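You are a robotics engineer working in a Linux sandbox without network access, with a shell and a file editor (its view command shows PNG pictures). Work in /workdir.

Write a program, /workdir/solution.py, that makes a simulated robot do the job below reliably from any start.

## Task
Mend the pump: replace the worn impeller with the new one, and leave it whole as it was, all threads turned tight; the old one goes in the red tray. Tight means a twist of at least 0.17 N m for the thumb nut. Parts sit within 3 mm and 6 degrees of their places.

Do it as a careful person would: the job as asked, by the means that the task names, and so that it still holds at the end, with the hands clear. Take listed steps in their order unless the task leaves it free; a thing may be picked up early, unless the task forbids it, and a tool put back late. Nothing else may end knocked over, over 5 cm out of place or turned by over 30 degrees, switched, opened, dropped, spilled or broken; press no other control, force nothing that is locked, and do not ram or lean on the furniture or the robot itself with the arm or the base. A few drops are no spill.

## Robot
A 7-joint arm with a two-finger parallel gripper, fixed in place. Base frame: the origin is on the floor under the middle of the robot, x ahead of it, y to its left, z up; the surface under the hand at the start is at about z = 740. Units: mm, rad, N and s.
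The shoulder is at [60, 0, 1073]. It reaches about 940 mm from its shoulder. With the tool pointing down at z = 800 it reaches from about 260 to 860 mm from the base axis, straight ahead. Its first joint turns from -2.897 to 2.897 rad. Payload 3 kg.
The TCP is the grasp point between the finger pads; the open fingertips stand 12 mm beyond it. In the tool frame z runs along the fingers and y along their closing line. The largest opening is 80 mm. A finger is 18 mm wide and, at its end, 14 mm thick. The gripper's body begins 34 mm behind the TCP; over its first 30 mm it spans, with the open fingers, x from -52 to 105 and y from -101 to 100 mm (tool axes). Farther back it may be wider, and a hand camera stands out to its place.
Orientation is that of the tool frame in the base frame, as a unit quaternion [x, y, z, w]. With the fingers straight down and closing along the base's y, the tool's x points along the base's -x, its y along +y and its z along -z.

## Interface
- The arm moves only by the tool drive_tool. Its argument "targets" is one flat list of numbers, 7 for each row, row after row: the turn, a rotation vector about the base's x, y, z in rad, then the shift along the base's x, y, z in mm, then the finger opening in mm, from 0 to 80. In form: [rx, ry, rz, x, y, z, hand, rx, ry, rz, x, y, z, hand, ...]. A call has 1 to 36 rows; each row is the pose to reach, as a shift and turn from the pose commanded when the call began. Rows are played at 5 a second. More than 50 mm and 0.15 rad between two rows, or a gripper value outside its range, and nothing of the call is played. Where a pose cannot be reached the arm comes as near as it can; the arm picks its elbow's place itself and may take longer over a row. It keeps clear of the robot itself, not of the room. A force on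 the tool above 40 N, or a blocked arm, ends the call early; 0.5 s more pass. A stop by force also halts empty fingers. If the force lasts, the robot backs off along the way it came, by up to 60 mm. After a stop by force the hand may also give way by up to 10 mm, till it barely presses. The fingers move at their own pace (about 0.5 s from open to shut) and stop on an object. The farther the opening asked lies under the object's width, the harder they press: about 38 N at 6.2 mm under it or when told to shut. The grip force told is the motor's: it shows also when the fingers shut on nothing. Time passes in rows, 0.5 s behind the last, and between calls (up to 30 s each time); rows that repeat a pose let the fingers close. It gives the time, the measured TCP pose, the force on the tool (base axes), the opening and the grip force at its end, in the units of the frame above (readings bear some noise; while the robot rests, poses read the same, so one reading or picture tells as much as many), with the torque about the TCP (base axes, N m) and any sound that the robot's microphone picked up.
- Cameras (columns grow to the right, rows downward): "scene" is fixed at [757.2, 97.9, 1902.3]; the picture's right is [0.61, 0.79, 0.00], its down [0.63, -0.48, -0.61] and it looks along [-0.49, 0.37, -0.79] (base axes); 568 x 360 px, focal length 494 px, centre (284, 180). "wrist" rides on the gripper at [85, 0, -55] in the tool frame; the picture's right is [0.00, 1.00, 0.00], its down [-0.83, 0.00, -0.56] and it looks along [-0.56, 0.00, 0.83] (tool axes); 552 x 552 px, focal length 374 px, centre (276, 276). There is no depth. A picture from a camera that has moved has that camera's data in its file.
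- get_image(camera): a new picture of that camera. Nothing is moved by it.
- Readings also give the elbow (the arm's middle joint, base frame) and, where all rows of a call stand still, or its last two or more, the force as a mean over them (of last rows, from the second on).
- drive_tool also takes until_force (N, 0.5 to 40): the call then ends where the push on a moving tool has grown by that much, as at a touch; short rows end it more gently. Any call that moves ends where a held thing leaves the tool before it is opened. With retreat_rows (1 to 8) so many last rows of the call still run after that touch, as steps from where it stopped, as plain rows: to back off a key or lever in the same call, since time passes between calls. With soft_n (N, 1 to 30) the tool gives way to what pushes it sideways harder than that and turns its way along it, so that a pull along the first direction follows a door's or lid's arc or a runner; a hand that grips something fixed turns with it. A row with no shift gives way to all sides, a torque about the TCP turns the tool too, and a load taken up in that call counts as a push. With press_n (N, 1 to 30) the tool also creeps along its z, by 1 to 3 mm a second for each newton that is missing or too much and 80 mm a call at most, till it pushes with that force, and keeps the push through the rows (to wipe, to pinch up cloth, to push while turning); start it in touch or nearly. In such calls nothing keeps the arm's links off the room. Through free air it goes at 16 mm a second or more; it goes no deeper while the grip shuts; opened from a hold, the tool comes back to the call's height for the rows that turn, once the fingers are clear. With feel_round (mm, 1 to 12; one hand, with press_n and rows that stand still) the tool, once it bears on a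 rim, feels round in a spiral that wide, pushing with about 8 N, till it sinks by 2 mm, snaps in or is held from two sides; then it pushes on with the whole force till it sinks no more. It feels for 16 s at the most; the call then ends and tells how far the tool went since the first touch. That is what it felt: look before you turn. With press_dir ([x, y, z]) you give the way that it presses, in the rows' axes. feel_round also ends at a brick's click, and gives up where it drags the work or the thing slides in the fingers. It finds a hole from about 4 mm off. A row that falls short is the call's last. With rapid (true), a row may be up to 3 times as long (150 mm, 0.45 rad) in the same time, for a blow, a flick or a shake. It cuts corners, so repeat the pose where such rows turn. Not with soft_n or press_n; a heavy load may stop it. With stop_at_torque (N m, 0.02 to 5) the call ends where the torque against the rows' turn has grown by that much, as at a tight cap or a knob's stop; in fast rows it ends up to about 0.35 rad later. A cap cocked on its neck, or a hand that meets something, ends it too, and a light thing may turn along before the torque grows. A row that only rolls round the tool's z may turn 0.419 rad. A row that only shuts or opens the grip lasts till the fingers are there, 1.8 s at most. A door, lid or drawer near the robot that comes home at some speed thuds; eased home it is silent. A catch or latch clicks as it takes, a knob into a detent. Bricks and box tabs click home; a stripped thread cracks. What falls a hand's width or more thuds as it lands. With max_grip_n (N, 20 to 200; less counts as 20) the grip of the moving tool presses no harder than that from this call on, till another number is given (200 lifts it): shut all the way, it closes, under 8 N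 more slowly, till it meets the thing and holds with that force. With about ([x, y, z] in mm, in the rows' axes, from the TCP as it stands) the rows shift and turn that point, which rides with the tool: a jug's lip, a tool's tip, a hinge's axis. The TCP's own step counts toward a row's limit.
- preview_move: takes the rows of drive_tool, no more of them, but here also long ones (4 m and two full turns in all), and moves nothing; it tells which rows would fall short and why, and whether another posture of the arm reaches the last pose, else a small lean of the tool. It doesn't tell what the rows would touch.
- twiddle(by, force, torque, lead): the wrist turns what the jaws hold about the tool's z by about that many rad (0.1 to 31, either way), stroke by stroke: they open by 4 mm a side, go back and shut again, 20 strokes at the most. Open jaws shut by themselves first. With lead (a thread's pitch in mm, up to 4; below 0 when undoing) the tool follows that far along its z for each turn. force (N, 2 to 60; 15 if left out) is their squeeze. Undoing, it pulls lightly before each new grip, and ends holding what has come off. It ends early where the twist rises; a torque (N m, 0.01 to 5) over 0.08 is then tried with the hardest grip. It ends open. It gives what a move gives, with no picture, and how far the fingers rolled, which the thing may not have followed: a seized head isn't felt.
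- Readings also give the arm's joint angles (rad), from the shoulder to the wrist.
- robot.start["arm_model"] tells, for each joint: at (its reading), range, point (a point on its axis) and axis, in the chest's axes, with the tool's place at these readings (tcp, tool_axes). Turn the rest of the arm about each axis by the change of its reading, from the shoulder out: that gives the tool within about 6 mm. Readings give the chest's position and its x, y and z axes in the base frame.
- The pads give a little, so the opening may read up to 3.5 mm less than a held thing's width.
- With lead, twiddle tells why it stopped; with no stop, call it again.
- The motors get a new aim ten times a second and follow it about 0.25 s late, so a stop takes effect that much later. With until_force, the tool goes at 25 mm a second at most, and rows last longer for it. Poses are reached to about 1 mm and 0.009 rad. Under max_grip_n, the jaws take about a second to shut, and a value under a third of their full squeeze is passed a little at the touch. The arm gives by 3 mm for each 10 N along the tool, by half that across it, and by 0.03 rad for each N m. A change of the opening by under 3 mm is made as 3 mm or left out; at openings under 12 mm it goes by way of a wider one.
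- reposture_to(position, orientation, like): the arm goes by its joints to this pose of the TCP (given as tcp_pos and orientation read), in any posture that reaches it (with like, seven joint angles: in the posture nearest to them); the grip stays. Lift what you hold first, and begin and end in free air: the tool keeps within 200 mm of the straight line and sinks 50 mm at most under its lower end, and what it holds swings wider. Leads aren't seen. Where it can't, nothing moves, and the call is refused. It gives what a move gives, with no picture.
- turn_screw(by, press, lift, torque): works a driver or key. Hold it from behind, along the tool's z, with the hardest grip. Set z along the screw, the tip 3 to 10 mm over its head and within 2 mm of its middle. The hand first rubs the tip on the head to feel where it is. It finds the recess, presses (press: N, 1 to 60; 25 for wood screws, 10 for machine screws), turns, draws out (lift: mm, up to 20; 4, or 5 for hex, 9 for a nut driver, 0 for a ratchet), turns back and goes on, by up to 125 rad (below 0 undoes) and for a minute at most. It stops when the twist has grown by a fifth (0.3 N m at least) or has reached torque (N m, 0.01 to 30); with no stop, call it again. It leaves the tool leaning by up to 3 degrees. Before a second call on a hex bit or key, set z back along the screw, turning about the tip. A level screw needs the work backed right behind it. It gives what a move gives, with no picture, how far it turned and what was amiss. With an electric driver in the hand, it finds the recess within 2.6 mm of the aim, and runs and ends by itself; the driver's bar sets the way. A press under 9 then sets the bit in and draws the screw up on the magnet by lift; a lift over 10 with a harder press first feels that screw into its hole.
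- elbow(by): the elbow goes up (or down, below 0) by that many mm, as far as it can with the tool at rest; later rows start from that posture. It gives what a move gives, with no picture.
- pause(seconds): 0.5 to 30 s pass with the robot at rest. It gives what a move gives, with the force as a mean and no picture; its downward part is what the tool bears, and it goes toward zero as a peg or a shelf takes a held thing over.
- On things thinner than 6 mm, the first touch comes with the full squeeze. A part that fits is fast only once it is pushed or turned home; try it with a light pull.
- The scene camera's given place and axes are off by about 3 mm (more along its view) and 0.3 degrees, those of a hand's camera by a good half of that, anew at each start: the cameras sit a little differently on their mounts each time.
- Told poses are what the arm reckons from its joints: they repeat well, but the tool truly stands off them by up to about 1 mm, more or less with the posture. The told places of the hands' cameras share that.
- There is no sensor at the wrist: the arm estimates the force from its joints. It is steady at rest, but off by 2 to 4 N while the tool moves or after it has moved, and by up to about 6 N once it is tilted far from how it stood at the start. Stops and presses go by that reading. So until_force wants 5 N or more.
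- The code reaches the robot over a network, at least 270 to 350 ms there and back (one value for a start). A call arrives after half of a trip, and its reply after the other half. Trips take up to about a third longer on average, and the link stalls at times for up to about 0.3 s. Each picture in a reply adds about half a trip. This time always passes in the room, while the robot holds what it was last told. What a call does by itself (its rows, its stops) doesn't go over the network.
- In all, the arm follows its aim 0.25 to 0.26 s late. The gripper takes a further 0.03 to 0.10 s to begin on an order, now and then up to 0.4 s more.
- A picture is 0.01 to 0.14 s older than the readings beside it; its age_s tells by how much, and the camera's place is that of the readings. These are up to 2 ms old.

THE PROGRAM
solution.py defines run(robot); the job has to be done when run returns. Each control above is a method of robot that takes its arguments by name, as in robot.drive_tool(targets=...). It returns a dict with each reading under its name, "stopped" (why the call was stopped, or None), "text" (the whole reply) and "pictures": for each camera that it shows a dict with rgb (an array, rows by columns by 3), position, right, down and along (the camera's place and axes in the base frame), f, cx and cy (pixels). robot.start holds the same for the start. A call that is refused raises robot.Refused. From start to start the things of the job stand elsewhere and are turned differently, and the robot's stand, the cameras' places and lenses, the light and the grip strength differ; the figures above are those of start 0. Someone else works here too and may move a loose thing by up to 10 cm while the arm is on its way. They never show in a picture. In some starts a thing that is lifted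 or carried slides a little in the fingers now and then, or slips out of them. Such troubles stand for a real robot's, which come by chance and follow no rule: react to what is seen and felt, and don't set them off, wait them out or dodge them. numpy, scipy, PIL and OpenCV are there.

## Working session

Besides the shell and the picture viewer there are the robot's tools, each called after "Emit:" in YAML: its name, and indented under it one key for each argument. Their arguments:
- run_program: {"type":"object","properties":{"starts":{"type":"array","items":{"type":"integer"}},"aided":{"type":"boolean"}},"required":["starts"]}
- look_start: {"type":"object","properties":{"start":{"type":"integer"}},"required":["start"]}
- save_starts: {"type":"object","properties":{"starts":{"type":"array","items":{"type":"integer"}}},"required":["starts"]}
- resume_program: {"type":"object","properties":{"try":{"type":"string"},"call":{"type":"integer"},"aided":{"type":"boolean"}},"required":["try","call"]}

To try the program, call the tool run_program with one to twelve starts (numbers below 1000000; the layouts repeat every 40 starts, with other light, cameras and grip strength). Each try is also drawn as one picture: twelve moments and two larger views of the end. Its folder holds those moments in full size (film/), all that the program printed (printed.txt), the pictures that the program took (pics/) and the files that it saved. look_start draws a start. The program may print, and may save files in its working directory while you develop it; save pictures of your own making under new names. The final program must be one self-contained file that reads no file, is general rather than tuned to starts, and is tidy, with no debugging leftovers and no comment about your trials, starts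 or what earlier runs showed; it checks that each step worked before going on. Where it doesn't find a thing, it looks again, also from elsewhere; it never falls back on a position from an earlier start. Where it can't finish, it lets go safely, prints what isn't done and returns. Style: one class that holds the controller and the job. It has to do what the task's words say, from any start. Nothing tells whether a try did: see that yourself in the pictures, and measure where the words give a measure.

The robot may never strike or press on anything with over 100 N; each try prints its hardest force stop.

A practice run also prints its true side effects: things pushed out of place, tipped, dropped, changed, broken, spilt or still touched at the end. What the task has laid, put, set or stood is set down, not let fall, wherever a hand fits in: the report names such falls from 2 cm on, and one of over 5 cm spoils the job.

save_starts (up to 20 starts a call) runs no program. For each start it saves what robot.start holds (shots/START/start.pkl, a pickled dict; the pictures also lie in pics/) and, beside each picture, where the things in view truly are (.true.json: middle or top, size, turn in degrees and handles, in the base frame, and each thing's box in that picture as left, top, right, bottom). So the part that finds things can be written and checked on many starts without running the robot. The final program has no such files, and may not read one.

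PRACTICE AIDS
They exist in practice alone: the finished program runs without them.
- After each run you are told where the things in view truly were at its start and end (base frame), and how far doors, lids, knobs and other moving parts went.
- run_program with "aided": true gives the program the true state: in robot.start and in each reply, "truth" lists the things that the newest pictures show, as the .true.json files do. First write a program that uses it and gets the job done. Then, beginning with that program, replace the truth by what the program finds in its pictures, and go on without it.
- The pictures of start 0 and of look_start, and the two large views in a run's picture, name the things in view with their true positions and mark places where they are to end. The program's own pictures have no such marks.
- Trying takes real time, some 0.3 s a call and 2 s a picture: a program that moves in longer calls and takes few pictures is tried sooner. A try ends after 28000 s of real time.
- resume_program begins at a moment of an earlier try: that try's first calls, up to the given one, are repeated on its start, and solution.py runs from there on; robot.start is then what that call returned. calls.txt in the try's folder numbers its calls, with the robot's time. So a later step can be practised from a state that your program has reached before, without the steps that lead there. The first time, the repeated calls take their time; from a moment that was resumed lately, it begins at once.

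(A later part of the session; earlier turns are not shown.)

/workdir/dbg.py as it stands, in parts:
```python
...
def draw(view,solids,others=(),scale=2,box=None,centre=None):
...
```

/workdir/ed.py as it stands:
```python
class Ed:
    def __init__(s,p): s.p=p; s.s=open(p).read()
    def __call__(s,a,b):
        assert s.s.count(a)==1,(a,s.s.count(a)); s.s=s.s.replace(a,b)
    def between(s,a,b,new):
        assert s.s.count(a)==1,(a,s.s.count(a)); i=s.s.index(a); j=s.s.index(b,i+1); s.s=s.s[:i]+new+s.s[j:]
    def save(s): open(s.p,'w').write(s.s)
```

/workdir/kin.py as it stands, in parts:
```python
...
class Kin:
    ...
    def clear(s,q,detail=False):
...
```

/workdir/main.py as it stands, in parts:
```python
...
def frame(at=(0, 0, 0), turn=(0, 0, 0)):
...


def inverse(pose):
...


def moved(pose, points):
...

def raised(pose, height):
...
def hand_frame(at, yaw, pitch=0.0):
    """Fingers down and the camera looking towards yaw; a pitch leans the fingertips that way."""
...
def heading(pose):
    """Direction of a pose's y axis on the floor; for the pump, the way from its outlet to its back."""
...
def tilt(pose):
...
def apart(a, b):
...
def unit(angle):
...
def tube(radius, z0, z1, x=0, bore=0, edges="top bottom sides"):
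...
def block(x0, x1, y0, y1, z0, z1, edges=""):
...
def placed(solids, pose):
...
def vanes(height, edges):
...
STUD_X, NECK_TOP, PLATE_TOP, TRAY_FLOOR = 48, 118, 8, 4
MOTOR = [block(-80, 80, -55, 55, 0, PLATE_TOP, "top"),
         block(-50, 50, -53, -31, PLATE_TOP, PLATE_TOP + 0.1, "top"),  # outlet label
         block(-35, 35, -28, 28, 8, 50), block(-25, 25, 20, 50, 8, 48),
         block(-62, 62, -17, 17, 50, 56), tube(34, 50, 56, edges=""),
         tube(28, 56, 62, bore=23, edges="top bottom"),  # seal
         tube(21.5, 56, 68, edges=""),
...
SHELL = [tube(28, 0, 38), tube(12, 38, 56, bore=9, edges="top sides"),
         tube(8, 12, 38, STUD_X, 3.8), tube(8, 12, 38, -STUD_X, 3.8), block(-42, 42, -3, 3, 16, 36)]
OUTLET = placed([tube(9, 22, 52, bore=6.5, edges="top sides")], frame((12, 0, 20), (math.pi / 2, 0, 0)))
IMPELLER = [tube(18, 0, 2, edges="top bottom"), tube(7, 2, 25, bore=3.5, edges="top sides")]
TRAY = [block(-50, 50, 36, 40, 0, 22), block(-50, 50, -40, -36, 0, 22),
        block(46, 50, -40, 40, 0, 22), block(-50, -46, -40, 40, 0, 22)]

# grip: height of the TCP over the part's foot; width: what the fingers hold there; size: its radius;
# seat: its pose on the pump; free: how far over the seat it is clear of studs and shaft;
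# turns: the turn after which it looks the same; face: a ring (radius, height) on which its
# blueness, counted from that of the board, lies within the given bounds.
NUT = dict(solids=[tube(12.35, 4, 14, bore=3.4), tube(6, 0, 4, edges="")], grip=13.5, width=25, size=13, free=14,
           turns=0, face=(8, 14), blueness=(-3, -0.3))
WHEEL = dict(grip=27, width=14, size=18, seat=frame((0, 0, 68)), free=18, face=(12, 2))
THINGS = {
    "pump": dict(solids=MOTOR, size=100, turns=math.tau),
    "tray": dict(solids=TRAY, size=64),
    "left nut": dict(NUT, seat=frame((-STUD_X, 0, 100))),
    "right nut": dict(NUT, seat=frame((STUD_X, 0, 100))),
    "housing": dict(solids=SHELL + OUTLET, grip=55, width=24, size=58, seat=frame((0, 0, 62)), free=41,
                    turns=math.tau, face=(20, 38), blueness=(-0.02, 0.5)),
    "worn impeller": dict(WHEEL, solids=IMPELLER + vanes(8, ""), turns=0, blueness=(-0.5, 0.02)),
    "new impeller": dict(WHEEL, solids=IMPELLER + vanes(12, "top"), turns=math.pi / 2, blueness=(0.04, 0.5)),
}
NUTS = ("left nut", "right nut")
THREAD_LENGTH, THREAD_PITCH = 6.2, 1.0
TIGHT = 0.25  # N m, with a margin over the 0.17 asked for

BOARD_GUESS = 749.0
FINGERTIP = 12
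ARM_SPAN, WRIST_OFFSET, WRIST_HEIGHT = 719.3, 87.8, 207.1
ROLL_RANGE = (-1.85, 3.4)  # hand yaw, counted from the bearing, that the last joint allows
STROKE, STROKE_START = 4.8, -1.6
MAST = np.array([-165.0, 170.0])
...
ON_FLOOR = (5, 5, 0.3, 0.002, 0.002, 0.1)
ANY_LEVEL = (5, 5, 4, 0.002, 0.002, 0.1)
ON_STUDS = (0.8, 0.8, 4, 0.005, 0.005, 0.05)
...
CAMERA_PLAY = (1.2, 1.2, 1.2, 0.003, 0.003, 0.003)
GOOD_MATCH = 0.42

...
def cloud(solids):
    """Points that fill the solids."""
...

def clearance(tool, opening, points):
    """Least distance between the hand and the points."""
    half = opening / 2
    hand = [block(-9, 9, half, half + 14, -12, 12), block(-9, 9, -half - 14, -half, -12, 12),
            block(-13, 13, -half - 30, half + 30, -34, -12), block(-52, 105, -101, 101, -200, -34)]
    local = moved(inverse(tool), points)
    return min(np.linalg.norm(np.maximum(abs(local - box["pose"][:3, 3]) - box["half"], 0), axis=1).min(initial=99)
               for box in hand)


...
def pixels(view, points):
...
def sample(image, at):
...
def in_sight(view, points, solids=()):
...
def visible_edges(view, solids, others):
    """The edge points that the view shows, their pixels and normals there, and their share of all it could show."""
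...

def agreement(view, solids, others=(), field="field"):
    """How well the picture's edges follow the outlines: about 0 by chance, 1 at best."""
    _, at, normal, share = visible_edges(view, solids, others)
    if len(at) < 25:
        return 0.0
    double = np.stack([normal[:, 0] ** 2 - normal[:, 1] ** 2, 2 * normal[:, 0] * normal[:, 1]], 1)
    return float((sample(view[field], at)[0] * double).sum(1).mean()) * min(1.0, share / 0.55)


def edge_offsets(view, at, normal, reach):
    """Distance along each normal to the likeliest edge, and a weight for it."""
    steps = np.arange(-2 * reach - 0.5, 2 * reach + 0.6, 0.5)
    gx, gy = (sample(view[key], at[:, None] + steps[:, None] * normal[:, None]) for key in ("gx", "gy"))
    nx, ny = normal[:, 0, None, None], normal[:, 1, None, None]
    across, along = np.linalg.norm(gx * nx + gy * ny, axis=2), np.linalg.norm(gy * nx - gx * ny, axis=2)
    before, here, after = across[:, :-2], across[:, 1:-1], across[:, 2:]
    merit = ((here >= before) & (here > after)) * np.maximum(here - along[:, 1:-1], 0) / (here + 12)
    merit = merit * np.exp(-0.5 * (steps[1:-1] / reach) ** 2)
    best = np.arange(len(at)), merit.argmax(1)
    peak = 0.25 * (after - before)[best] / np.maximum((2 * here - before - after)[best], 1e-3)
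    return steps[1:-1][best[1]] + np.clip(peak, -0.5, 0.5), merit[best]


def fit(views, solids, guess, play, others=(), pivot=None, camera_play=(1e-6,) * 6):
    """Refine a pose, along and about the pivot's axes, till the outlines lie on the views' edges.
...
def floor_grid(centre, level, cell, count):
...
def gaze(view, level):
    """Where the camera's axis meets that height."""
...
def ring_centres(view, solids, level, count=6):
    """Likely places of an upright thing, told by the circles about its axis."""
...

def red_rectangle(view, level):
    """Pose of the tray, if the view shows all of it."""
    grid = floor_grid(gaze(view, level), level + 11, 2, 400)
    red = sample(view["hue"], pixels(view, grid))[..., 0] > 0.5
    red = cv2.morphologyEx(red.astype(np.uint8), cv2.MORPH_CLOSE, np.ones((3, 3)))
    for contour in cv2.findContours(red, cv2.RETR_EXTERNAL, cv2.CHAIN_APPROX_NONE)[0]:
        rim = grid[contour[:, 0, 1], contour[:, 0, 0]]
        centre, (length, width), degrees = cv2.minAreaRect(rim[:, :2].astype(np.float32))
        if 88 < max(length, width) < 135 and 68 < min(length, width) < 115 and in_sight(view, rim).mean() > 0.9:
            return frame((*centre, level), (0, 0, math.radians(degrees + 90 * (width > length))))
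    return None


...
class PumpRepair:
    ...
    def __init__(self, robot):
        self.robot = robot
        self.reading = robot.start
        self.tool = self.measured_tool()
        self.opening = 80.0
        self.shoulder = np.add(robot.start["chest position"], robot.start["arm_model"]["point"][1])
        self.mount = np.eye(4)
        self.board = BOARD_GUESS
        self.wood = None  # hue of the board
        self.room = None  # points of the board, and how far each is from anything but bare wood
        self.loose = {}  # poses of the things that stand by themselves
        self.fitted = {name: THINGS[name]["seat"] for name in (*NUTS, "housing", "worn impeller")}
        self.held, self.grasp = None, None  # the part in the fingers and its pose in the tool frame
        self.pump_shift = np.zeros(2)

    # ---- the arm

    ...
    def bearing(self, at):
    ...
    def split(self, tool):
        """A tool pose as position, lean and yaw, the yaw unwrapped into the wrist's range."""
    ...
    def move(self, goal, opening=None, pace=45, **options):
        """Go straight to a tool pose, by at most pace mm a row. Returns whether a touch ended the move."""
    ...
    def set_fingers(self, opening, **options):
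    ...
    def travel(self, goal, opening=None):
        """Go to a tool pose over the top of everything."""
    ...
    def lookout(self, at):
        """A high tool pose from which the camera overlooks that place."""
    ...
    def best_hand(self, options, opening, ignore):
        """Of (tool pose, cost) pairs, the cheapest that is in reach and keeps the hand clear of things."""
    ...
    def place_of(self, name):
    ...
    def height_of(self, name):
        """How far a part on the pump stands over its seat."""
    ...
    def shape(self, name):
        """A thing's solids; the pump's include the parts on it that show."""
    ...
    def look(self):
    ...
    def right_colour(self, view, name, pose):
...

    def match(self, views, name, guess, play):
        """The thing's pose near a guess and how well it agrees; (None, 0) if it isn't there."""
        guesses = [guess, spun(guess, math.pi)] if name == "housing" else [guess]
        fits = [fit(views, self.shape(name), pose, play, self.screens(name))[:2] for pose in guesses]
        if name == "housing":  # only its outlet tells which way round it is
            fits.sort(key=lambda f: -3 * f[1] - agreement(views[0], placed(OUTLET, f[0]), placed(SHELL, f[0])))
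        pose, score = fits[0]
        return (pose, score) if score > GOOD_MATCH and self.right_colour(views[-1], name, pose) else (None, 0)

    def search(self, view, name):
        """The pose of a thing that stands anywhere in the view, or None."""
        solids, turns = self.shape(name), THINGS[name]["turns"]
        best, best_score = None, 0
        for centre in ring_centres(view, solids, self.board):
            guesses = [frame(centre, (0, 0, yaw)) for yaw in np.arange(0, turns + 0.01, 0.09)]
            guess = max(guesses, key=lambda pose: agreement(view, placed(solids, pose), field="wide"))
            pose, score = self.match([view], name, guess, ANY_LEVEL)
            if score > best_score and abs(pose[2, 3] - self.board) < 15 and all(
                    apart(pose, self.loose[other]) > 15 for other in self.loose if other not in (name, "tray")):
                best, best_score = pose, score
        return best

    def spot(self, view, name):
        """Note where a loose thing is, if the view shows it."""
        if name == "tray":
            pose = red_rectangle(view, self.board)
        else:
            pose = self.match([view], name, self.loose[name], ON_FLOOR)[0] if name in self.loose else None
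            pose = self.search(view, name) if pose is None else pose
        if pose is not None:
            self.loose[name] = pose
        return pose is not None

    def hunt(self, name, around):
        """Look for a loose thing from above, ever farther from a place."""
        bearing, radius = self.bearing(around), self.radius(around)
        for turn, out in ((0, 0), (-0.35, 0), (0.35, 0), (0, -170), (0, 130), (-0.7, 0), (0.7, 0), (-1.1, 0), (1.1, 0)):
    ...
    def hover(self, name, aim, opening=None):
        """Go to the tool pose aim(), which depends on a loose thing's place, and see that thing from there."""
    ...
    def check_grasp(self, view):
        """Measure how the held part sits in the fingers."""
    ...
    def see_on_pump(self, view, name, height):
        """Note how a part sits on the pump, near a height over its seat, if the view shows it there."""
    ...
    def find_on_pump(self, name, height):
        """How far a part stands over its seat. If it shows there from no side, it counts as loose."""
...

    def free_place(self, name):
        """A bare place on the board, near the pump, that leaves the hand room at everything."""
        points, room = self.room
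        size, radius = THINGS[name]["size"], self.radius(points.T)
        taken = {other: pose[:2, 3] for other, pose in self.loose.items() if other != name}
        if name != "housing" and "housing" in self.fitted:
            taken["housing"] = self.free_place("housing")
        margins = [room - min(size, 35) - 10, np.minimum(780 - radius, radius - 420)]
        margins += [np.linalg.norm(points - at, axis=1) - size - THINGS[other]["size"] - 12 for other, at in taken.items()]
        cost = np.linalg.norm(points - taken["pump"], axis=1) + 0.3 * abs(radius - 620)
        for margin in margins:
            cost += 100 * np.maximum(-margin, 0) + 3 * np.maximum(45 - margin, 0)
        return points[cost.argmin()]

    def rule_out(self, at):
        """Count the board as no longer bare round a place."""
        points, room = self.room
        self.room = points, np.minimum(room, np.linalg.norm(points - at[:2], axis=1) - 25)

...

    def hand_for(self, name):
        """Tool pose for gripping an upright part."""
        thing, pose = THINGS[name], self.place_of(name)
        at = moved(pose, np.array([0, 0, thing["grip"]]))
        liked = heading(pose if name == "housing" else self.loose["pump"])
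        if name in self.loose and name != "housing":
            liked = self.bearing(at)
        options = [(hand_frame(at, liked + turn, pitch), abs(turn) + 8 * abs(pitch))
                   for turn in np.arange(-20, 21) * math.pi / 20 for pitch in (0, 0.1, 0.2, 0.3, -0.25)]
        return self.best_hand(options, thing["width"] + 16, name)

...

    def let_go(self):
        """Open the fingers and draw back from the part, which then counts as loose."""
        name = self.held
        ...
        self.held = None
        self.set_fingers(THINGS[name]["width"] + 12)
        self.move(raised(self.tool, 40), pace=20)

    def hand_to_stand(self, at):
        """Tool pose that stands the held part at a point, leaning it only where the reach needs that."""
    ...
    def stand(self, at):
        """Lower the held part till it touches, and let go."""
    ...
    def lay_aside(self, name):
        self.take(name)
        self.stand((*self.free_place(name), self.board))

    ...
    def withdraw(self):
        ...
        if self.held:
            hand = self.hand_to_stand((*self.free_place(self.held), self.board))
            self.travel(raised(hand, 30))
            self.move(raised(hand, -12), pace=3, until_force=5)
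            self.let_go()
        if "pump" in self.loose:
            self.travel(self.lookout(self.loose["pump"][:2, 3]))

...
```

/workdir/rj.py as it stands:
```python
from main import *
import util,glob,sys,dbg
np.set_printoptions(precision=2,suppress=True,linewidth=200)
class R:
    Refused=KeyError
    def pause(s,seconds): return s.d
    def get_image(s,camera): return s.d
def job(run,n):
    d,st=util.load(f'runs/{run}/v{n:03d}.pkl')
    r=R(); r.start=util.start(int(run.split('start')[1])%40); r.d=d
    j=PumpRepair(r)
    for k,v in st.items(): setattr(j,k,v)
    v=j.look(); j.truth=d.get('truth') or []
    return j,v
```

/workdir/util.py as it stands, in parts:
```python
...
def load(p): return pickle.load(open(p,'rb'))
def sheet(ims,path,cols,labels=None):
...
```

```bash
cd /workdir; cat > p2.py <<'EOF'
from ed import Ed
r=Ed('main.py')
r('''TRAY = [block(-50''','''BORES = [tube(3.4, 13, 14, edges="top"), tube(4.2, 0, 1, edges="bottom")]
TRAY = [block(-50''')
r.between('# grip: height of the TCP','NUTS = (','''# grip: height of the TCP over the part's foot; width: what the fingers hold there; size: its radius;
# seat: its pose on the pump; free: how far over the seat it is clear of studs and shaft;
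# turns: the turn after which it looks the same; twin: a pose in which only the tell looks different;
# face: a ring (radius, height) on which its blueness, counted from that of the board, lies within bounds;
# lies: how it may rest when tipped over (degrees of tilt, and which side is down); waist: where to grip it then.
NUT = dict(solids=[tube(12.25, 4, 14, bore=3.4), tube(7, 0, 4, bore=4.2, edges="bottom")], grip=13.5, width=25,
           size=13, free=14, turns=0, twin=frame((0, 0, 18), (math.pi, 0, 0)), tell=BORES, face=(8, 14),
           blueness=(-3, -0.3), lies=[(90, 0), (180, 0)], waist=9)
WHEEL = dict(grip=27, width=14, size=18, seat=frame((0, 0, 68)), free=18, face=(12, 2),
             lies=[(116, 0), (116, 30), (116, 60), (180, 0)], waist=22)
THINGS = {
    "pump": dict(solids=MOTOR, size=100, turns=math.tau, lies=[]),
    "tray": dict(solids=TRAY, size=64),
    "left nut": dict(NUT, seat=frame((-STUD_X, 0, 100))),
    "right nut": dict(NUT, seat=frame((STUD_X, 0, 100))),
    "housing": dict(solids=SHELL + OUTLET, grip=55, width=24, size=58, seat=frame((0, 0, 62)), free=41,
                    turns=math.tau, twin=frame(turn=(0, 0, math.pi)), tell=OUTLET, face=(20, 38), blueness=(-0.02, 0.5),
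                    lies=[(90, 70), (90, 110), (132, 70), (132, 110), (138, -120), (144, -50), (180, 0)], waist=51),
    "worn impeller": dict(WHEEL, solids=IMPELLER + vanes(8, ""), turns=0, blueness=(-0.5, 0.02)),
    "new impeller": dict(WHEEL, solids=IMPELLER + vanes(12, "top"), turns=math.pi / 2, blueness=(0.04, 0.5)),
}
''')
r('''FINGERTIP = 12
''','''FINGERTIP = 12
HAND_CORNERS = np.array([(-9, 0, FINGERTIP), (9, 0, FINGERTIP), (-53, 0, -45), (105, 0, -34)])
''')
r('''def clearance(tool, opening, points):''','''def lowest(pose, points):
    return moved(pose, points)[:, 2].min()


def clearance(tool, opening, points):''')
r.between('def agreement(view','def edge_offsets','''def agreement(view, solids, others=(), field="field", shifts=(0, 0)):
    """How well the picture's edges follow the outlines, shifted by these pixels: about 0 by chance, 1 at best."""
    _, at, normal, share = visible_edges(view, solids, others)
    shifts = np.array(shifts)[..., None, :]
    if len(at) < 16:
        return 0.0 * shifts[..., 0, 0]
    double = np.stack([normal[:, 0] ** 2 - normal[:, 1] ** 2, 2 * normal[:, 0] * normal[:, 1]], 1)
    return (sample(view[field], at + shifts) * double).sum(2).mean(1).squeeze() * min(1.0, share / 0.55)


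''')
r('''def red_rectangle(''','''def blobs(view, level, size, hidden, count=5):
    """Places where something of that size stands out from the floor round it."""
    grid = floor_grid(gaze(view, level), level + size / 2, size / 6, int(4200 / size))
    rgb = sample(view["rgb"], pixels(view, grid)).astype(np.uint8)
    contrast = np.linalg.norm(np.log((rgb + 10.0) / (cv2.medianBlur(rgb, 31) + 10.0)), axis=2)
    seen = in_sight(view, grid.reshape(-1, 3), hidden).reshape(contrast.shape)
    contrast = cv2.GaussianBlur(np.minimum(contrast, 0.5) * seen, (0, 0), 3)
    peaks = (contrast == cv2.dilate(contrast, np.ones((9, 9)))) & (contrast > 0.05)
    return grid[peaks][np.argsort(-contrast[peaks])[:count]]


def lying_poses(view, thing, centre, level):
    """For each way in which a part may lie near a place, the pose that suits the view best, with its agreement."""
    points, eye = cloud(thing["solids"]), view["camera"][:3, 3]
    steps = floor_grid((0, 0), 0, thing["size"] / 16, 25).reshape(-1, 3)
    poses = []
    for tipped, side in np.radians(thing["lies"]):
        rest = frame(turn=(0, tipped, 0)) @ frame(turn=(0, 0, -side))
        middle = moved(rest, points).mean(0)
        height = middle[2] - lowest(rest, points)
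        at = eye + (centre - eye) * (level + height - eye[2]) / (centre[2] - eye[2])
        shifts = pixels(view, at + steps) - pixels(view, at)
        tried = []
        for yaw in np.arange(0, math.tau, 0.17):
            pose = frame(at, (0, 0, yaw)) @ frame(-middle) @ rest
            scores = agreement(view, placed(thing["solids"], pose), field="wide", shifts=shifts)
            tried.append((scores.max(), frame(steps[scores.argmax()]) @ pose))
        poses.append(max(tried, key=lambda result: result[0]))
    return poses


def red_rectangle(''')
r.between('    def match(self','    def spot(','''    def match(self, views, name, guess, play):
        """The thing's pose near a guess and how well it agrees; (None, 0) if it isn't there."""
        thing, solids, screens = THINGS[name], self.shape(name), self.screens(name)
        if guess[2, 2] ** 2 < 0.8:
            play = (*play[:3], 0.1, 0.1, 0.1)
        pose, score, _ = fit(views, solids, guess, play, screens)
        if "twin" in thing and score > GOOD_MATCH / 2:
            def merit(result):
                tell, body = placed(thing["tell"], result[0]), placed(solids, result[0])
                return 2 * result[1] + np.mean([agreement(view, tell, body) for view in views])
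            pose, score = max((pose, score), fit(views, solids, pose @ thing["twin"], play, screens)[:2], key=merit)
        seen = score > GOOD_MATCH and (play is ON_STUDS or self.right_colour(views[-1], name, pose))
        return (pose, score) if seen else (None, 0)

    def guesses(self, view, name):
        """Poses in which the view may show a thing: upright, and tipped over if it has been handled."""
        thing, solids = THINGS[name], self.shape(name)
        for centre in ring_centres(view, solids, self.board):
            turned = [frame(centre, (0, 0, yaw)) for yaw in np.arange(0, thing["turns"] + 0.01, 0.09)]
            yield max(turned, key=lambda pose: agreement(view, placed(solids, pose), field="wide"))
        if name in self.handled:
            lying = [result for centre in blobs(view, self.board, thing["size"], self.screens(name))
                     for result in lying_poses(view, thing, centre, self.board)]
            yield from (pose for _, pose in sorted(lying, key=lambda result: -result[0])[:5])

    def search(self, view, name):
        """The pose of a thing that rests anywhere in the view, and how well it agrees."""
        best, points = (None, 0), cloud(THINGS[name]["solids"])
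        for guess in self.guesses(view, name):
            pose, score = self.match([view], name, guess, ANY_LEVEL)
            if score > best[1] and abs(lowest(pose, points) - self.board) < 15 and all(
                    apart(pose, self.loose[other]) > 15 for other in self.loose if other not in (name, "tray")):
                best = pose, score
        return best

''')
r('''            pose = self.match([view], name, self.loose[name], ON_FLOOR)[0] if name in self.loose else None
            pose = self.search(view, name) if pose is None else pose
''','''            pose, score = self.match([view], name, self.loose[name], ON_FLOOR) if name in self.loose else (None, 0)
            if score < (SURE_MATCH if name in self.handled else GOOD_MATCH):
                pose = max((pose, score), self.search(view, name), key=lambda result: result[1])[0]
''')
r('GOOD_MATCH = 0.42','GOOD_MATCH, SURE_MATCH = 0.42, 0.62')
r('''        self.pump_shift = np.zeros(2)

''','''        self.handled = set()
        self.pump_shift = np.zeros(2)

''')
r.between('    def free_place(self','    def rule_out','''    def free_places(self, name):
        """Places on the board, the best first: bare, near the pump, and leaving the hand room at everything."""
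        points, room = self.room
        size, radius = THINGS[name]["size"], self.radius(points.T)
        taken = {other: pose[:2, 3] for other, pose in self.loose.items() if other != name}
        if name != "housing" and "housing" in self.fitted:
            taken["housing"] = self.free_places("housing")[0]
        margins = [room - min(size, 35) - 10, np.minimum(780 - radius, radius - 420)]
        margins += [np.linalg.norm(points - at, axis=1) - size - THINGS[other]["size"] - 12 for other, at in taken.items()]
        cost = np.linalg.norm(points - taken["pump"], axis=1) + 0.3 * abs(radius - 620)
        for margin in margins:
            cost += 100 * np.maximum(-margin, 0) + 3 * np.maximum(45 - margin, 0)
        return points[cost.argsort()]

''')
r.between('    def hand_for(self','    def let_go','''    def span(self, name):
        """Opening with which the fingers pass round a part."""
        thing = THINGS[name]
        return min(80, 2 * thing["size"] + 16) if tilt(self.place_of(name)) > TIPPED else thing["width"] + 16

    def upright_grips(self, name):
        pose = self.place_of(name)
        at = moved(pose, np.array([0, 0, THINGS[name]["grip"]]))
        liked = heading(pose if name == "housing" else self.loose["pump"])
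        if name in self.loose and name != "housing":
            liked = self.bearing(at)
        return [(hand_frame(at, liked + turn, pitch), abs(turn) + 8 * abs(pitch))
                for turn in np.arange(-20, 21) * math.pi / 20 for pitch in (0, 0.1, 0.2, 0.3, 0.42, -0.25)]

    def lying_grips(self, name):
        """Grips across a tipped part, best those that lean over its top, so that the hand can turn it far."""
        pose = self.loose[name]
        at = moved(pose, np.array([0, 0, THINGS[name]["waist"]]))
        floor = lowest(pose, cloud(THINGS[name]["solids"]))
        to_foot = math.atan2(-pose[1, 2], -pose[0, 2])
        options = [(hand_frame(at, to_foot + math.pi), 10)]
        for yaw in np.arange(20) * math.pi / 10 if pose[2, 2] < -0.97 else [to_foot]:
            roll = self.split(hand_frame(at, yaw))[6] - self.bearing(at)
            options += [(hand_frame(at, yaw, pitch), 5 - 10 * pitch + 0.1 * abs(roll - LEANING_ROLL))
                        for pitch in (0, 0.15, 0.3, 0.43) if roll > ROLL_RANGE[0] + 2 * pitch]
        options = [(tool @ frame((0, 0, 4 - FINGERTIP)), cost) for tool, cost in options]
        return [(raised(tool, max(0, floor + 1.5 - lowest(tool, HAND_CORNERS))), cost) for tool, cost in options]

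    def hand_for(self, name):
        """Tool pose for gripping a part."""
        grips = self.lying_grips if tilt(self.place_of(name)) > TIPPED else self.upright_grips
        return self.best_hand(grips(name), self.span(name), name)

    def pick(self, name):
        """Grip a part wherever and however it rests, and lift it clear."""
        thing, seated = THINGS[name], name in self.fitted
        if seated:
            view = self.hover("pump", lambda: raised(self.hand_for(name), 40), self.span(name))
            if not self.see_on_pump(view, name, self.height_of(name)):
                self.find_on_pump(name, self.height_of(name))
            if name in NUTS and self.height_of(name) < THREAD_LENGTH - 2:
                raise RuntimeError(f"the {name} is still on its thread")
        else:
            far = self.hover(name, lambda: raised(self.hand_for(name), 120), self.span(name))
            near = self.hover(name, lambda: raised(self.hand_for(name), 32), self.span(name))
            pose = self.match([far, near], name, self.loose[name], ANY_LEVEL)[0]
            self.loose[name] = self.loose[name] if pose is None else pose
        pose, hand = self.place_of(name), self.hand_for(name)
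        self.travel(raised(hand, min(self.tool[2, 3] - hand[2, 3], 25)), self.span(name))
        self.handled.add(name)
        if self.move(hand, pace=5, until_force=10) and self.tool[2, 3] > hand[2, 3] + 3:
            raise RuntimeError(f"the fingers met something over the {name}")
        self.set_fingers(0, max_grip_n=45)
        widest = thing["width"] + 3 if tilt(pose) < TIPPED else 2 * thing["size"] + 3
        if not thing["width"] - 5 < self.reading["width"] < widest:
            raise RuntimeError(f"the fingers didn't close on the {name}")
        lift = thing["free"] + 5 - self.height_of(name) if seated else 15
        self.held, self.grasp = name, inverse(hand) @ pose
        self.fitted.pop(name, None)
        self.loose.pop(name, None)
        stuck = seated and self.move(raised(hand, 6), pace=2, until_force=7)
        if not stuck:
            self.move(raised(hand, lift), pace=10)
        if not stuck and tilt(pose) < TIPPED:
            view = self.look()
            self.check_grasp(view)
            stuck = seated and name in NUTS and self.match([view], "pump", self.loose["pump"], ON_FLOOR)[0] is None
        if stuck:
            self.move(hand, pace=3, until_force=15)
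            self.let_go()
            self.fitted[name] = inverse(self.loose["pump"]) @ self.loose.pop(name)
            raise RuntimeError(f"the {name} doesn't come off")

    def turn_up(self):
        """Set the held part down as near to upright as the hand can lean."""
        name = self.held
        points, options = cloud(THINGS[name]["solids"]), []
        over_top = self.grasp[0, 2] > -0.1
        for rank, at in enumerate(self.free_places(name)[:800:20]):
            yaw = self.bearing(at) + (LEANING_ROLL if over_top else LEANING_ROLL - math.pi)
            for pitch in np.arange(-15, 1) * 0.07 if over_top else [0]:
                tool = hand_frame((0, 0, 0), yaw, pitch)
                part = tool @ self.grasp
                tool = frame((*(at - moved(part, points.mean(0))[:2]), self.board - lowest(part, points))) @ tool
                if lowest(tool, HAND_CORNERS) > self.board + 1:
                    options.append((tool, 10 * tilt(part) + 0.1 * rank))
        hand = self.best_hand(options, min(80, 2 * THINGS[name]["size"] + 22), name)
        self.travel(raised(hand, 25))
        if not self.move(raised(hand, -8), pace=3, until_force=5) or self.tool[2, 3] > hand[2, 3] + 8:
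            self.rule_out((hand @ self.grasp)[:3, 3])
            raise RuntimeError(f"the {name} didn't touch down at the height of its place")
        self.let_go(min(80, 2 * THINGS[name]["size"] + 22))
        self.lose(name)

    def lose(self, name):
        """Count a part as fallen: about where it was, but to be searched for."""
        self.loose[name] = frame((*self.loose[name][:2, 3], self.board))
        self.fallen.add(name)

    def take(self, name):
        """Get a part into the fingers upright, standing it up first if it has tipped over."""
        for _ in range(6):
            if self.held != name:
                self.pick(name)
            if self.grasp[2, 2] < -math.cos(0.85):
                return
            self.turn_up()
        raise RuntimeError(f"the {name} doesn't stand up")

''')
r('''    def let_go(self):''','''    def let_go(self, opening=None):''')
r('''self.set_fingers(THINGS[name]["width"] + 12)''','''self.set_fingers(opening or THINGS[name]["width"] + 12)''')
r('self.stand((*self.free_place(name), self.board))','self.stand((*self.free_places(name)[0], self.board))')
r('''            hand = self.hand_to_stand((*self.free_place(self.held), self.board))
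            self.travel(raised(hand, 30))
            self.move(raised(hand, -12), pace=3, until_force=5)
            self.let_go()
''','''            self.turn_up()
''')
r('''STROKE, STROKE_START''','''LEANING_ROLL = 1.7  # the yaw at which the wrist can lean the hand farthest
TIPPED = 0.5
STROKE, STROKE_START''')
r('''        self.handled = set()
''','''        self.handled, self.fallen = set(), set()
''')
r('''            if score < (SURE_MATCH if name in self.handled else GOOD_MATCH):''','''            if name in self.fallen or score < (SURE_MATCH if name in self.handled else GOOD_MATCH):''')
r('''            self.loose[name] = pose
        return pose is not None''','''            self.loose[name] = pose
            self.fallen.discard(name)
        return pose is not None''')
r.save()
EOF
python p2.py; cat > ev4.py <<'EOF'
from rj import *
import time
for run,ns,name in (('025_start8',range(56,64),'right nut'),('025_start22',range(57,65),'right nut'),('025_start22',range(40,46),'left nut')):
    for n in ns:
        j,v=job(run,n)
        if j.held: continue
        j.handled={name}; t=time.time()
        p,s=j.search(v,name)
        print(run,n,j.tool[:3,3],None if p is None else (p[:3,3],round(math.degrees(tilt(p))),round(float(s),2)),round(time.time()-t,1),[(t['centre'],t['tilt']) for t in j.truth if t['name']=='thumb nut'])
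EOF
python ev4.py
```

```text
025_start8 56 [120.8 620.6 906.3] None 1.8 [([25.0, 631.0, 857.0], 0), ([121.0, 621.0, 856.0], 180)]
025_start8 57 [119.  623.1 900. ] (array([ 28.91, 587.43, 748.27]), 0, 0.52) 1.9 [([25.0, 631.0, 857.0], 0), ([121.0, 621.0, 856.0], 180)]
025_start8 58 [120.4 622.9 899.6] None 1.6 [([25.0, 631.0, 857.0], 0), ([121.0, 621.0, 856.0], 180)]
025_start8 59 [119.8 622.5 899.4] None 1.8 [([25.0, 631.0, 857.0], 0), ([121.0, 621.0, 856.0], 180)]
025_start8 60 [119.8 621.5 983.3] (array([169.49, 627.09, 762.  ]), 180, 0.51) 1.8 [([25.0, 631.0, 857.0], 0), ([121.0, 621.0, 856.0], 180)]
025_start8 61 [118.5 621.8 896.8] None 1.8 [([25.0, 631.0, 857.0], 0), ([121.0, 621.0, 856.0], 180)]
025_start22 57 [204.4 715.8 906.9] None 1.8 [([119.0, 672.0, 857.0], 0), ([206.0, 716.0, 856.0], 180)]
025_start22 58 [203.7 716.3 900.4] (array([146.45, 636.93, 747.62]), 0, 0.5) 1.9 [([119.0, 672.0, 857.0], 0), ([206.0, 716.0, 856.0], 180)]
025_start22 59 [203.7 715.3 899.6] None 1.7 [([119.0, 672.0, 857.0], 0), ([206.0, 716.0, 856.0], 180)]
025_start22 60 [204.6 716.4 899.8] (array([241.85, 796.04, 765.54]), 180, 0.45) 1.9 [([119.0, 672.0, 857.0], 0), ([206.0, 716.0, 856.0], 180)]
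025_start22 61 [203.9 715.9 983.5] (array([244.61, 742.02, 761.87]), 180, 0.48) 1.8 [([119.0, 672.0, 857.0], 0), ([206.0, 716.0, 856.0], 180)]
025_start22 62 [203.4 714.4 896.6] None 1.8 [([119.0, 672.0, 857.0], 0), ([206.0, 716.0, 856.0], 180)]
025_start22 40 [313.9 622.2 883. ] (array([313.79, 621.14, 749.76]), 0, 0.79) 1.8 [([314.0, 622.0, 756.0], 0), ([26.0, 775.0, 756.0], 0)]
025_start22 41 [314.4 621.8 793.8] (array([314.52, 622.26, 748.68]), 0, 0.74) 1.7 [([314.0, 622.0, 756.0], 0), ([26.0, 775.0, 756.0], 0)]
025_start22 42 [313.4 621.4 882.2] (array([313.63, 624.23, 750.5 ]), 0, 0.76) 1.9 [([314.0, 625.0, 756.0], 0), ([26.0, 775.0, 756.0], 0)]
025_start22 43 [314.3 624.8 794.4] (array([314.53, 625.81, 748.79]), 0, 0.71) 1.8 [([314.0, 625.0, 756.0], 0), ([26.0, 775.0, 756.0], 0)]
```

```bash
cd /workdir; cat > ev5.py <<'EOF'
from rj import *
import time,os,multiprocessing as mp,random,pickle
TN={'housing':'pump housing','left nut':'thumb nut','right nut':'thumb nut'}
def one(a):
    f,name=a; run=f.split('/')[1]; n=int(f[-7:-4])
    j,v=job(run,n); j.handled={name}; t=time.time()
    p,s=j.search(v,name); t=time.time()-t
    T=[x for x in j.truth if x['name']==TN.get(name,name) and x['foot_top_z'][0]<765]
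    T=[x for x in T if all(np.hypot(*(np.array(x['centre'][:2])-q[:2,3]))>15 for o,q in j.loose.items() if o not in(name,'tray'))]
    T=[x for x in T if in_sight(v,np.array([x['centre']],float),j.screens(name))[0]]
    ok=None
    if p is not None:
        c=moved(p,cloud(THINGS[name]['solids'])); c=(c.min(0)+c.max(0))/2
        near=[x for x in T if np.linalg.norm(c-x['centre'])<(22 if name=='housing' else 10)]
        ok='false' if not near else 'ok' if abs(near[0]['tilt']-math.degrees(tilt(p)))<15 else 'pose'
    return run,n,name,ok,float(s),len(T),None if p is None else (p[:3,3].round(),round(math.degrees(tilt(p)))),round(t,1),round(j.tool[2,3]-749)
if __name__=='__main__':
    random.seed(1); A=[]
    for f in sorted(glob.glob(sys.argv[1]+'/v*.pkl')):
        d,st=util.load(f)
        if st['room'] is None: continue
        A+=[(f,n) for n in st['loose'] if n not in('pump','tray') and n in sys.argv[3].split(',')]
    random.shuffle(A); A=sorted(A[:int(sys.argv[2])])
    with mp.Pool(2) as p: R=p.map(one,A,4)
    for name in sorted({r[2] for r in R}):
        X=[r for r in R if r[2]==name]
        print(name,len(X),'time',np.mean([r[7] for r in X]).round(1),'ok',np.sort([r[4] for r in X if r[3]=='ok'])[:12],sum(r[3]=='ok' for r in X),'missed',[(r[0][4:],r[1]) for r in X if r[3] is None and r[5]])
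        for r in X:
            if r[3] in('false','pose'): print('   ',r[0],r[1],r[3],round(r[4],2),*r[5:])
EOF
OMP_NUM_THREADS=1 timeout 570 python ev5.py 'runs/025_*' 260 'left nut,right nut,new impeller,worn impeller'
```

```text
left nut 58 time 1.9 ok [0.69 0.7  0.71 0.72 0.74 0.74 0.74 0.75 0.75 0.76 0.77 0.77] 20 missed [('start7', 32)]
    025_start11 28 false 0.55 0 (array([ 86., 632., 744.]), 0) 1.7 115
    025_start11 36 false 0.52 0 (array([ 88., 633., 745.]), 0) 1.8 130
    025_start12 39 false 0.49 0 (array([135., 724., 749.]), 0) 2.1 154
    025_start13 35 false 0.58 0 (array([811.,  59., 750.]), 0) 1.8 122
    025_start4 16 false 0.68 0 (array([ 18., 696., 749.]), 0) 1.9 151
    025_start4 22 false 0.47 0 (array([ 19., 693., 750.]), 0) 1.9 164
    025_start4 30 false 0.57 0 (array([ 21., 691., 749.]), 0) 1.9 146
    025_start5 38 false 0.51 0 (array([584., 156., 748.]), 0) 2.0 165
    025_start7 27 false 0.53 0 (array([966., 681., 764.]), 89) 2.1 162
new impeller 51 time 2.7 ok [0.61 0.65 0.67 0.67 0.73 0.75 0.75 0.75 0.76 0.76 0.76 0.76] 18 missed [('start4', 20), ('start5', 17), ('start8', 21)]
    025_start1 15 false 0.51 0 (array([276., 959., 769.]), 116) 2.9 152
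    025_start1 25 false 0.53 0 (array([131., 630., 768.]), 118) 2.5 53
    025_start11 11 false 0.79 0 (array([362., 617., 765.]), 107) 2.9 157
    025_start11 27 pose 0.44 1 (array([260., 579., 766.]), 115) 2.5 132
    025_start2 21 false 0.42 0 (array([742., 620., 769.]), 117) 2.9 156
    025_start22 21 false 0.54 0 (array([162., 662., 769.]), 117) 2.8 158
    025_start4 27 false 0.5 0 (array([276., 719., 768.]), 116) 2.7 162
    025_start5 9 false 0.53 0 (array([962.,  -3., 768.]), 123) 2.8 153
    025_start5 21 false 0.42 0 (array([ 959., -127.,  769.]), 116) 2.8 158
    025_start8 22 false 0.5 1 (array([ 74., 598., 767.]), 114) 2.9 163
right nut 64 time 1.8 ok [0.72 0.74 0.75 0.75 0.75 0.76 0.76 0.77 0.78 0.79 0.79 0.8 ] 13 missed [('start4', 45)]
    025_start11 22 false 0.43 0 (array([ 162., 1051.,  744.]), 0) 1.9 161
    025_start11 50 false 0.75 0 (array([ 178., 1070.,  757.]), 88) 1.8 149
    025_start12 44 false 0.49 0 (array([134., 726., 749.]), 0) 1.9 137
    025_start13 36 false 0.58 1 (array([811.,  60., 750.]), 0) 1.8 132
    025_start22 25 false 0.52 1 (array([144., 637., 748.]), 0) 1.9 135
    025_start22 65 false 0.52 0 (array([280., 760., 762.]), 180) 1.9 156
    025_start22 69 false 0.47 0 (array([255., 750., 761.]), 86) 1.9 235
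    025_start4 33 false 0.52 1 (array([ 19., 694., 748.]), 0) 1.9 122
    025_start4 38 false 0.49 0 (array([ 20., 694., 748.]), 0) 1.9 166
    025_start5 38 false 0.51 0 (array([584., 156., 748.]), 0) 1.9 165
    025_start8 65 false 0.51 0 (array([ 29., 587., 748.]), 0) 2.1 151
    025_start9 27 false 0.55 0 (array([ 523., -385.,  745.]), 0) 1.9 132
worn impeller 87 time 2.3 ok [] 0 missed [('start6', 33), ('start7', 43)]
    025_start11 41 false 0.61 0 (array([ 259., 1041.,  764.]), 121) 2.5 154
    025_start11 50 false 0.57 0 (array([ 176., 1043.,  764.]), 117) 2.4 149
    025_start12 34 false 0.63 0 (array([193., 816., 768.]), 113) 2.4 132
    025_start12 39 false 0.6 0 (array([ 281., 1089.,  767.]), 116) 2.5 154
    025_start13 62 false 0.66 0 (array([1178., -209.,  771.]), 116) 2.5 153
    025_start13 67 false 0.52 0 (array([1181., -289.,  766.]), 114) 2.4 160
    025_start22 78 false 0.7 0 (array([434., 738., 774.]), 180) 2.5 235
    025_start4 31 false 0.42 0 (array([255., 606., 769.]), 120) 2.0 59
    025_start5 51 false 0.67 0 (array([650.,  35., 767.]), 115) 2.4 134
    025_start5 86 false 0.78 0 (array([593., 165., 766.]), 119) 2.2 150
    025_start5 103 false 0.54 0 (array([485., 150., 767.]), 119) 2.3 330
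```

```bash
cd /workdir; python - <<'EOF'
from rj import *
ims=[];L=[]
for run,n,name in (('4',16,'left nut'),('13',35,'left nut'),('11',28,'left nut'),('11',11,'new impeller'),('1',25,'new impeller'),('22',21,'new impeller'),('11',50,'right nut'),('12',34,'worn impeller'),('22',78,'worn impeller'),('5',51,'worn impeller'),('5',86,'worn impeller'),('11',27,'new impeller')):
    j,v=job('025_start'+run,n); j.handled={name}
    p,s=j.search(v,name)
    ims.append(dbg.draw(v,placed(THINGS[name]['solids'],p),j.screens(name),3,380)); L.append(f'{run} {n} {name} {s:.2f}')
util.sheet(ims,'tmp/a.png',4,L)
EOF
```

```text
(no output)
```

View /workdir/tmp/a.png

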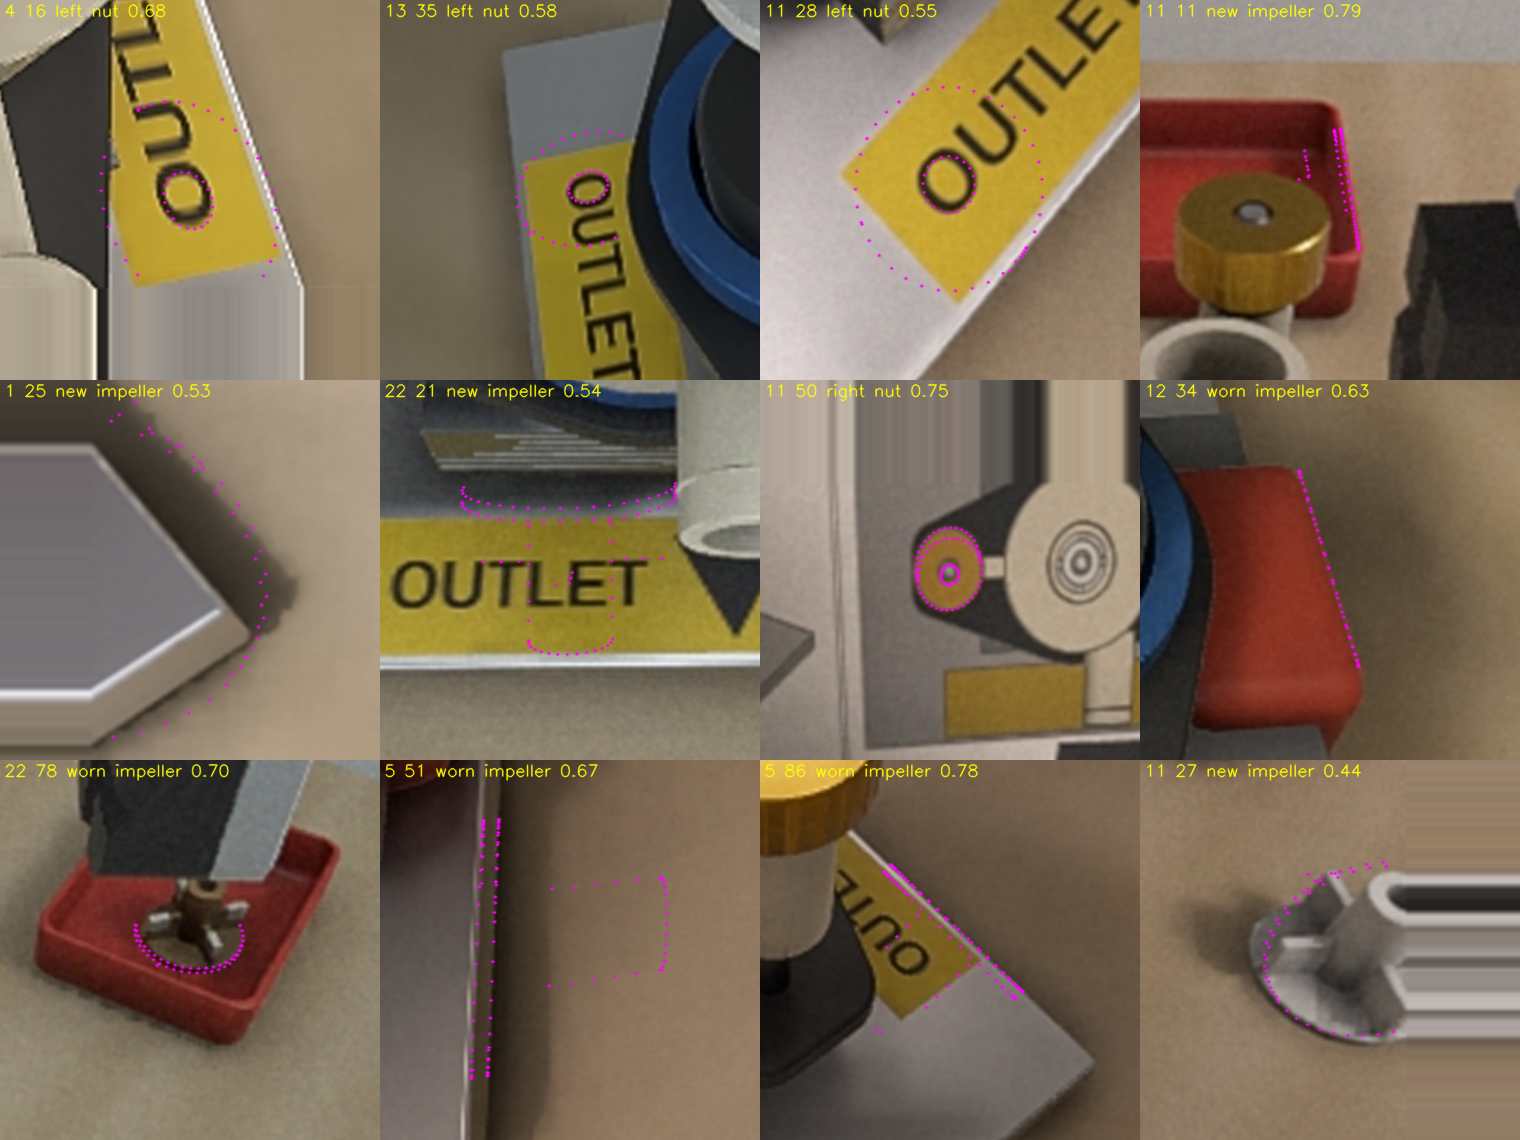

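```bash
cd /workdir; cat > p3.py <<'EOF'
from ed import Ed
r=Ed('main.py')
r.between('def agreement(view','def edge_offsets','''def doubled(normal):
    return np.stack([normal[:, 0] ** 2 - normal[:, 1] ** 2, 2 * normal[:, 0] * normal[:, 1]], 1)


def agreement(view, solids, others=(), field="field"):
    """How well the picture's edges follow the outlines: about 0 by chance, 1 at best."""
    _, at, normal, share = visible_edges(view, solids, others)
    if len(at) < 16:
        return 0.0
    return float((sample(view[field], at)[0] * doubled(normal)).sum(1).mean()) * min(1.0, share / 0.55)


def all_round(view, solids, others=(), field="field", shifts=((0, 0),)):
    """The agreement in the direction where it is least, for each shift of the outlines in pixels."""
    _, at, normal, share = visible_edges(view, solids, others)
    if len(at) < 16:
        return np.zeros(len(shifts))
    each = (sample(view[field], at + np.array(shifts)[:, None]) * doubled(normal)).sum(2)
    weights = (normal @ unit(np.arange(6) * math.pi / 6)) ** 4
    return (each @ weights / (weights.sum(0) + 1)).min(1) * min(1.0, share / 0.8)


''')
r('scores = agreement(view, placed(thing["solids"], pose), field="wide", shifts=shifts)','scores = all_round(view, placed(thing["solids"], pose), field="wide", shifts=shifts)')
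r.between('    def search(self','    def hover(','''    def search(self, view, name):
        """The pose of a thing that rests anywhere in the view, or None."""
        points, found = cloud(THINGS[name]["solids"]), [(None, SEARCH_MATCH)]
        for guess in self.guesses(view, name):
            pose = self.match([view], name, guess, ANY_LEVEL)[0]
            if pose is not None and abs(lowest(pose, points) - self.board) < 15 and self.radius(pose[:2, 3]) < 900:
                if all(apart(pose, self.loose[other]) > 15 for other in self.loose if other not in (name, "tray")):
                    found.append((pose, all_round(view, placed(self.shape(name), pose), self.screens(name))[0]))
        return max(found, key=lambda result: result[1])[0]

    def spot(self, view, name, afresh=False):
        """Note where a loose thing is, if the view shows it."""
        if name == "tray":
            pose = red_rectangle(view, self.board)
        else:
            known = name in self.loose and not afresh
            pose, score = self.match([view], name, self.loose[name], ON_FLOOR) if known else (None, 0)
            if score < (SURE_MATCH if name in self.handled else GOOD_MATCH):
                found = self.search(view, name)
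                pose = pose if found is None else found
        if pose is not None:
            self.loose[name] = pose
        return pose is not None

    def hunt(self, name, around):
        """Look for a loose thing from above, ever farther from a place."""
        bearing, radius = self.bearing(around), self.radius(around)
        for turn, out in ((0, 0), (-0.35, 0), (0.35, 0), (0, -170), (0, 130), (-0.7, 0), (0.7, 0), (-1.1, 0), (1.1, 0)):
            if -1.2 < bearing + turn < 2.0:
                self.travel(self.lookout(self.shoulder[:2] + (radius + out) * unit(bearing + turn)))
                if self.spot(self.look(), name, afresh=True):
                    return
        raise RuntimeError(f"the {name} is nowhere to be seen")

''')
r('GOOD_MATCH, SURE_MATCH = 0.42, 0.62','GOOD_MATCH, SURE_MATCH, SEARCH_MATCH = 0.42, 0.62, 0.1')
r('self.handled, self.fallen = set(), set()','''self.handled = set()  # parts that the hand has been at, and so may have tipped over
        self.doubtful = set()  # parts that have to be looked for anew''')
r('''        else:
            far = self.hover(''','''        else:
            if name in self.doubtful:
                self.hunt(name, self.loose[name][:2, 3])
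            self.doubtful.add(name)
            far = self.hover(''')
r('''        self.loose.pop(name, None)
        stuck =''','''        self.loose.pop(name, None)
        self.doubtful.discard(name)
        stuck =''')
r('''        self.lose(name)

    def lose(self, name):
        """Count a part as fallen: about where it was, but to be searched for."""
        self.loose[name] = frame((*self.loose[name][:2, 3], self.board))
        self.fallen.add(name)
''','''        self.doubtful.add(name)
''')
r('''            if apart(pose, self.loose["pump"] @ THINGS[name]["seat"]) < 5:''','''            self.doubtful.add(name)
            if apart(pose, self.loose["pump"] @ THINGS[name]["seat"]) < 5:''')
r('''        self.fitted.pop(name, None)
        raise RuntimeError(f"the {name} doesn't show in its place")''','''        self.fitted.pop(name, None)
        self.doubtful.add(name)
        raise RuntimeError(f"the {name} doesn't show in its place")''')
r.save()
r=Ed('ev5.py')
r("p,s=j.search(v,name); t=time.time()-t","p=j.search(v,name); t=time.time()-t; s=0 if p is None else all_round(v,placed(j.shape(name),p),j.screens(name))[0]")
r("if st['room'] is None: continue","if st['wood'] is None: continue")
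r("for n in st['loose'] if n not in('pump','tray') and n in","for n in set(st['loose'])|({'new impeller'} if st['room'] is None else set()) if n not in('tray',) and n in")
r("j.handled={name}","j.handled={name}-{'pump'}")
r("TN={","TN={'pump':'pump motor',")
r("(22 if name=='housing' else 10)","(22 if name in('housing','pump') else 10)")
r.save()
EOF
python p3.py; OMP_NUM_THREADS=1 timeout 570 python ev5.py 'runs/025_*' 330 'left nut,right nut,new impeller'
```

```text
multiprocessing.pool.RemoteTraceback: 
"""
Traceback (most recent call last):
  File "/workdir/ev5.py", line 7, in one
    p=j.search(v,name); t=time.time()-t; s=0 if p is None else all_round(v,placed(j.shape(name),p),j.screens(name))[0]
  File "/workdir/main.py", line 654, in search
    found.append((pose, all_round(view, placed(self.shape(name), pose), self.screens(name))[0]))
                        ~~~~~~~~~^^^^^^^^^^^^^^^^^^^^^^^^^^^^^^^^^^^^^^^^^^^^^^^^^^^^^^^^^^
  File "/workdir/main.py", line 300, in all_round
    weights = (normal @ unit(np.arange(6) * math.pi / 6)) ** 4
                        ~~~~^^^^^^^^^^^^^^^^^^^^^^^^^^^^
  File "/workdir/main.py", line 61, in unit
    return np.array([math.cos(angle), math.sin(angle)])
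                     ~~~~~~~~^^^^^^^
TypeError: only length-1 arrays can be converted to Python scalars
"""

The above exception was the direct cause of the following exception:

Traceback (most recent call last):
  File "/workdir/ev5.py", line 24, in <module>
    with mp.Pool(2) as p: R=p.map(one,A,4)
                            ~~~~~^^^^^^^^^
TypeError: only length-1 arrays can be converted to Python scalars
```

```bash
cd /workdir; OMP_NUM_THREADS=1 timeout 570 python ev5.py 'runs/025_*' 130 'pump,housing,worn impeller'
```

```text
multiprocessing.pool.RemoteTraceback: 
"""
Traceback (most recent call last):
  File "/workdir/ev5.py", line 7, in one
    p=j.search(v,name); t=time.time()-t; s=0 if p is None else all_round(v,placed(j.shape(name),p),j.screens(name))[0]
  File "/workdir/main.py", line 654, in search
    found.append((pose, all_round(view, placed(self.shape(name), pose), self.screens(name))[0]))
                        ~~~~~~~~~^^^^^^^^^^^^^^^^^^^^^^^^^^^^^^^^^^^^^^^^^^^^^^^^^^^^^^^^^^
  File "/workdir/main.py", line 300, in all_round
    weights = (normal @ unit(np.arange(6) * math.pi / 6)) ** 4
                        ~~~~^^^^^^^^^^^^^^^^^^^^^^^^^^^^
  File "/workdir/main.py", line 61, in unit
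    return np.array([math.cos(angle), math.sin(angle)])
                     ~~~~~~~~^^^^^^^
TypeError: only length-1 arrays can be converted to Python scalars
"""

The above exception was the direct cause of the following exception:

Traceback (most recent call last):
  File "/workdir/ev5.py", line 24, in <module>
    with mp.Pool(2) as p: R=p.map(one,A,4)
                            ~~~~~^^^^^^^^^
TypeError: only length-1 arrays can be converted to Python scalars
```

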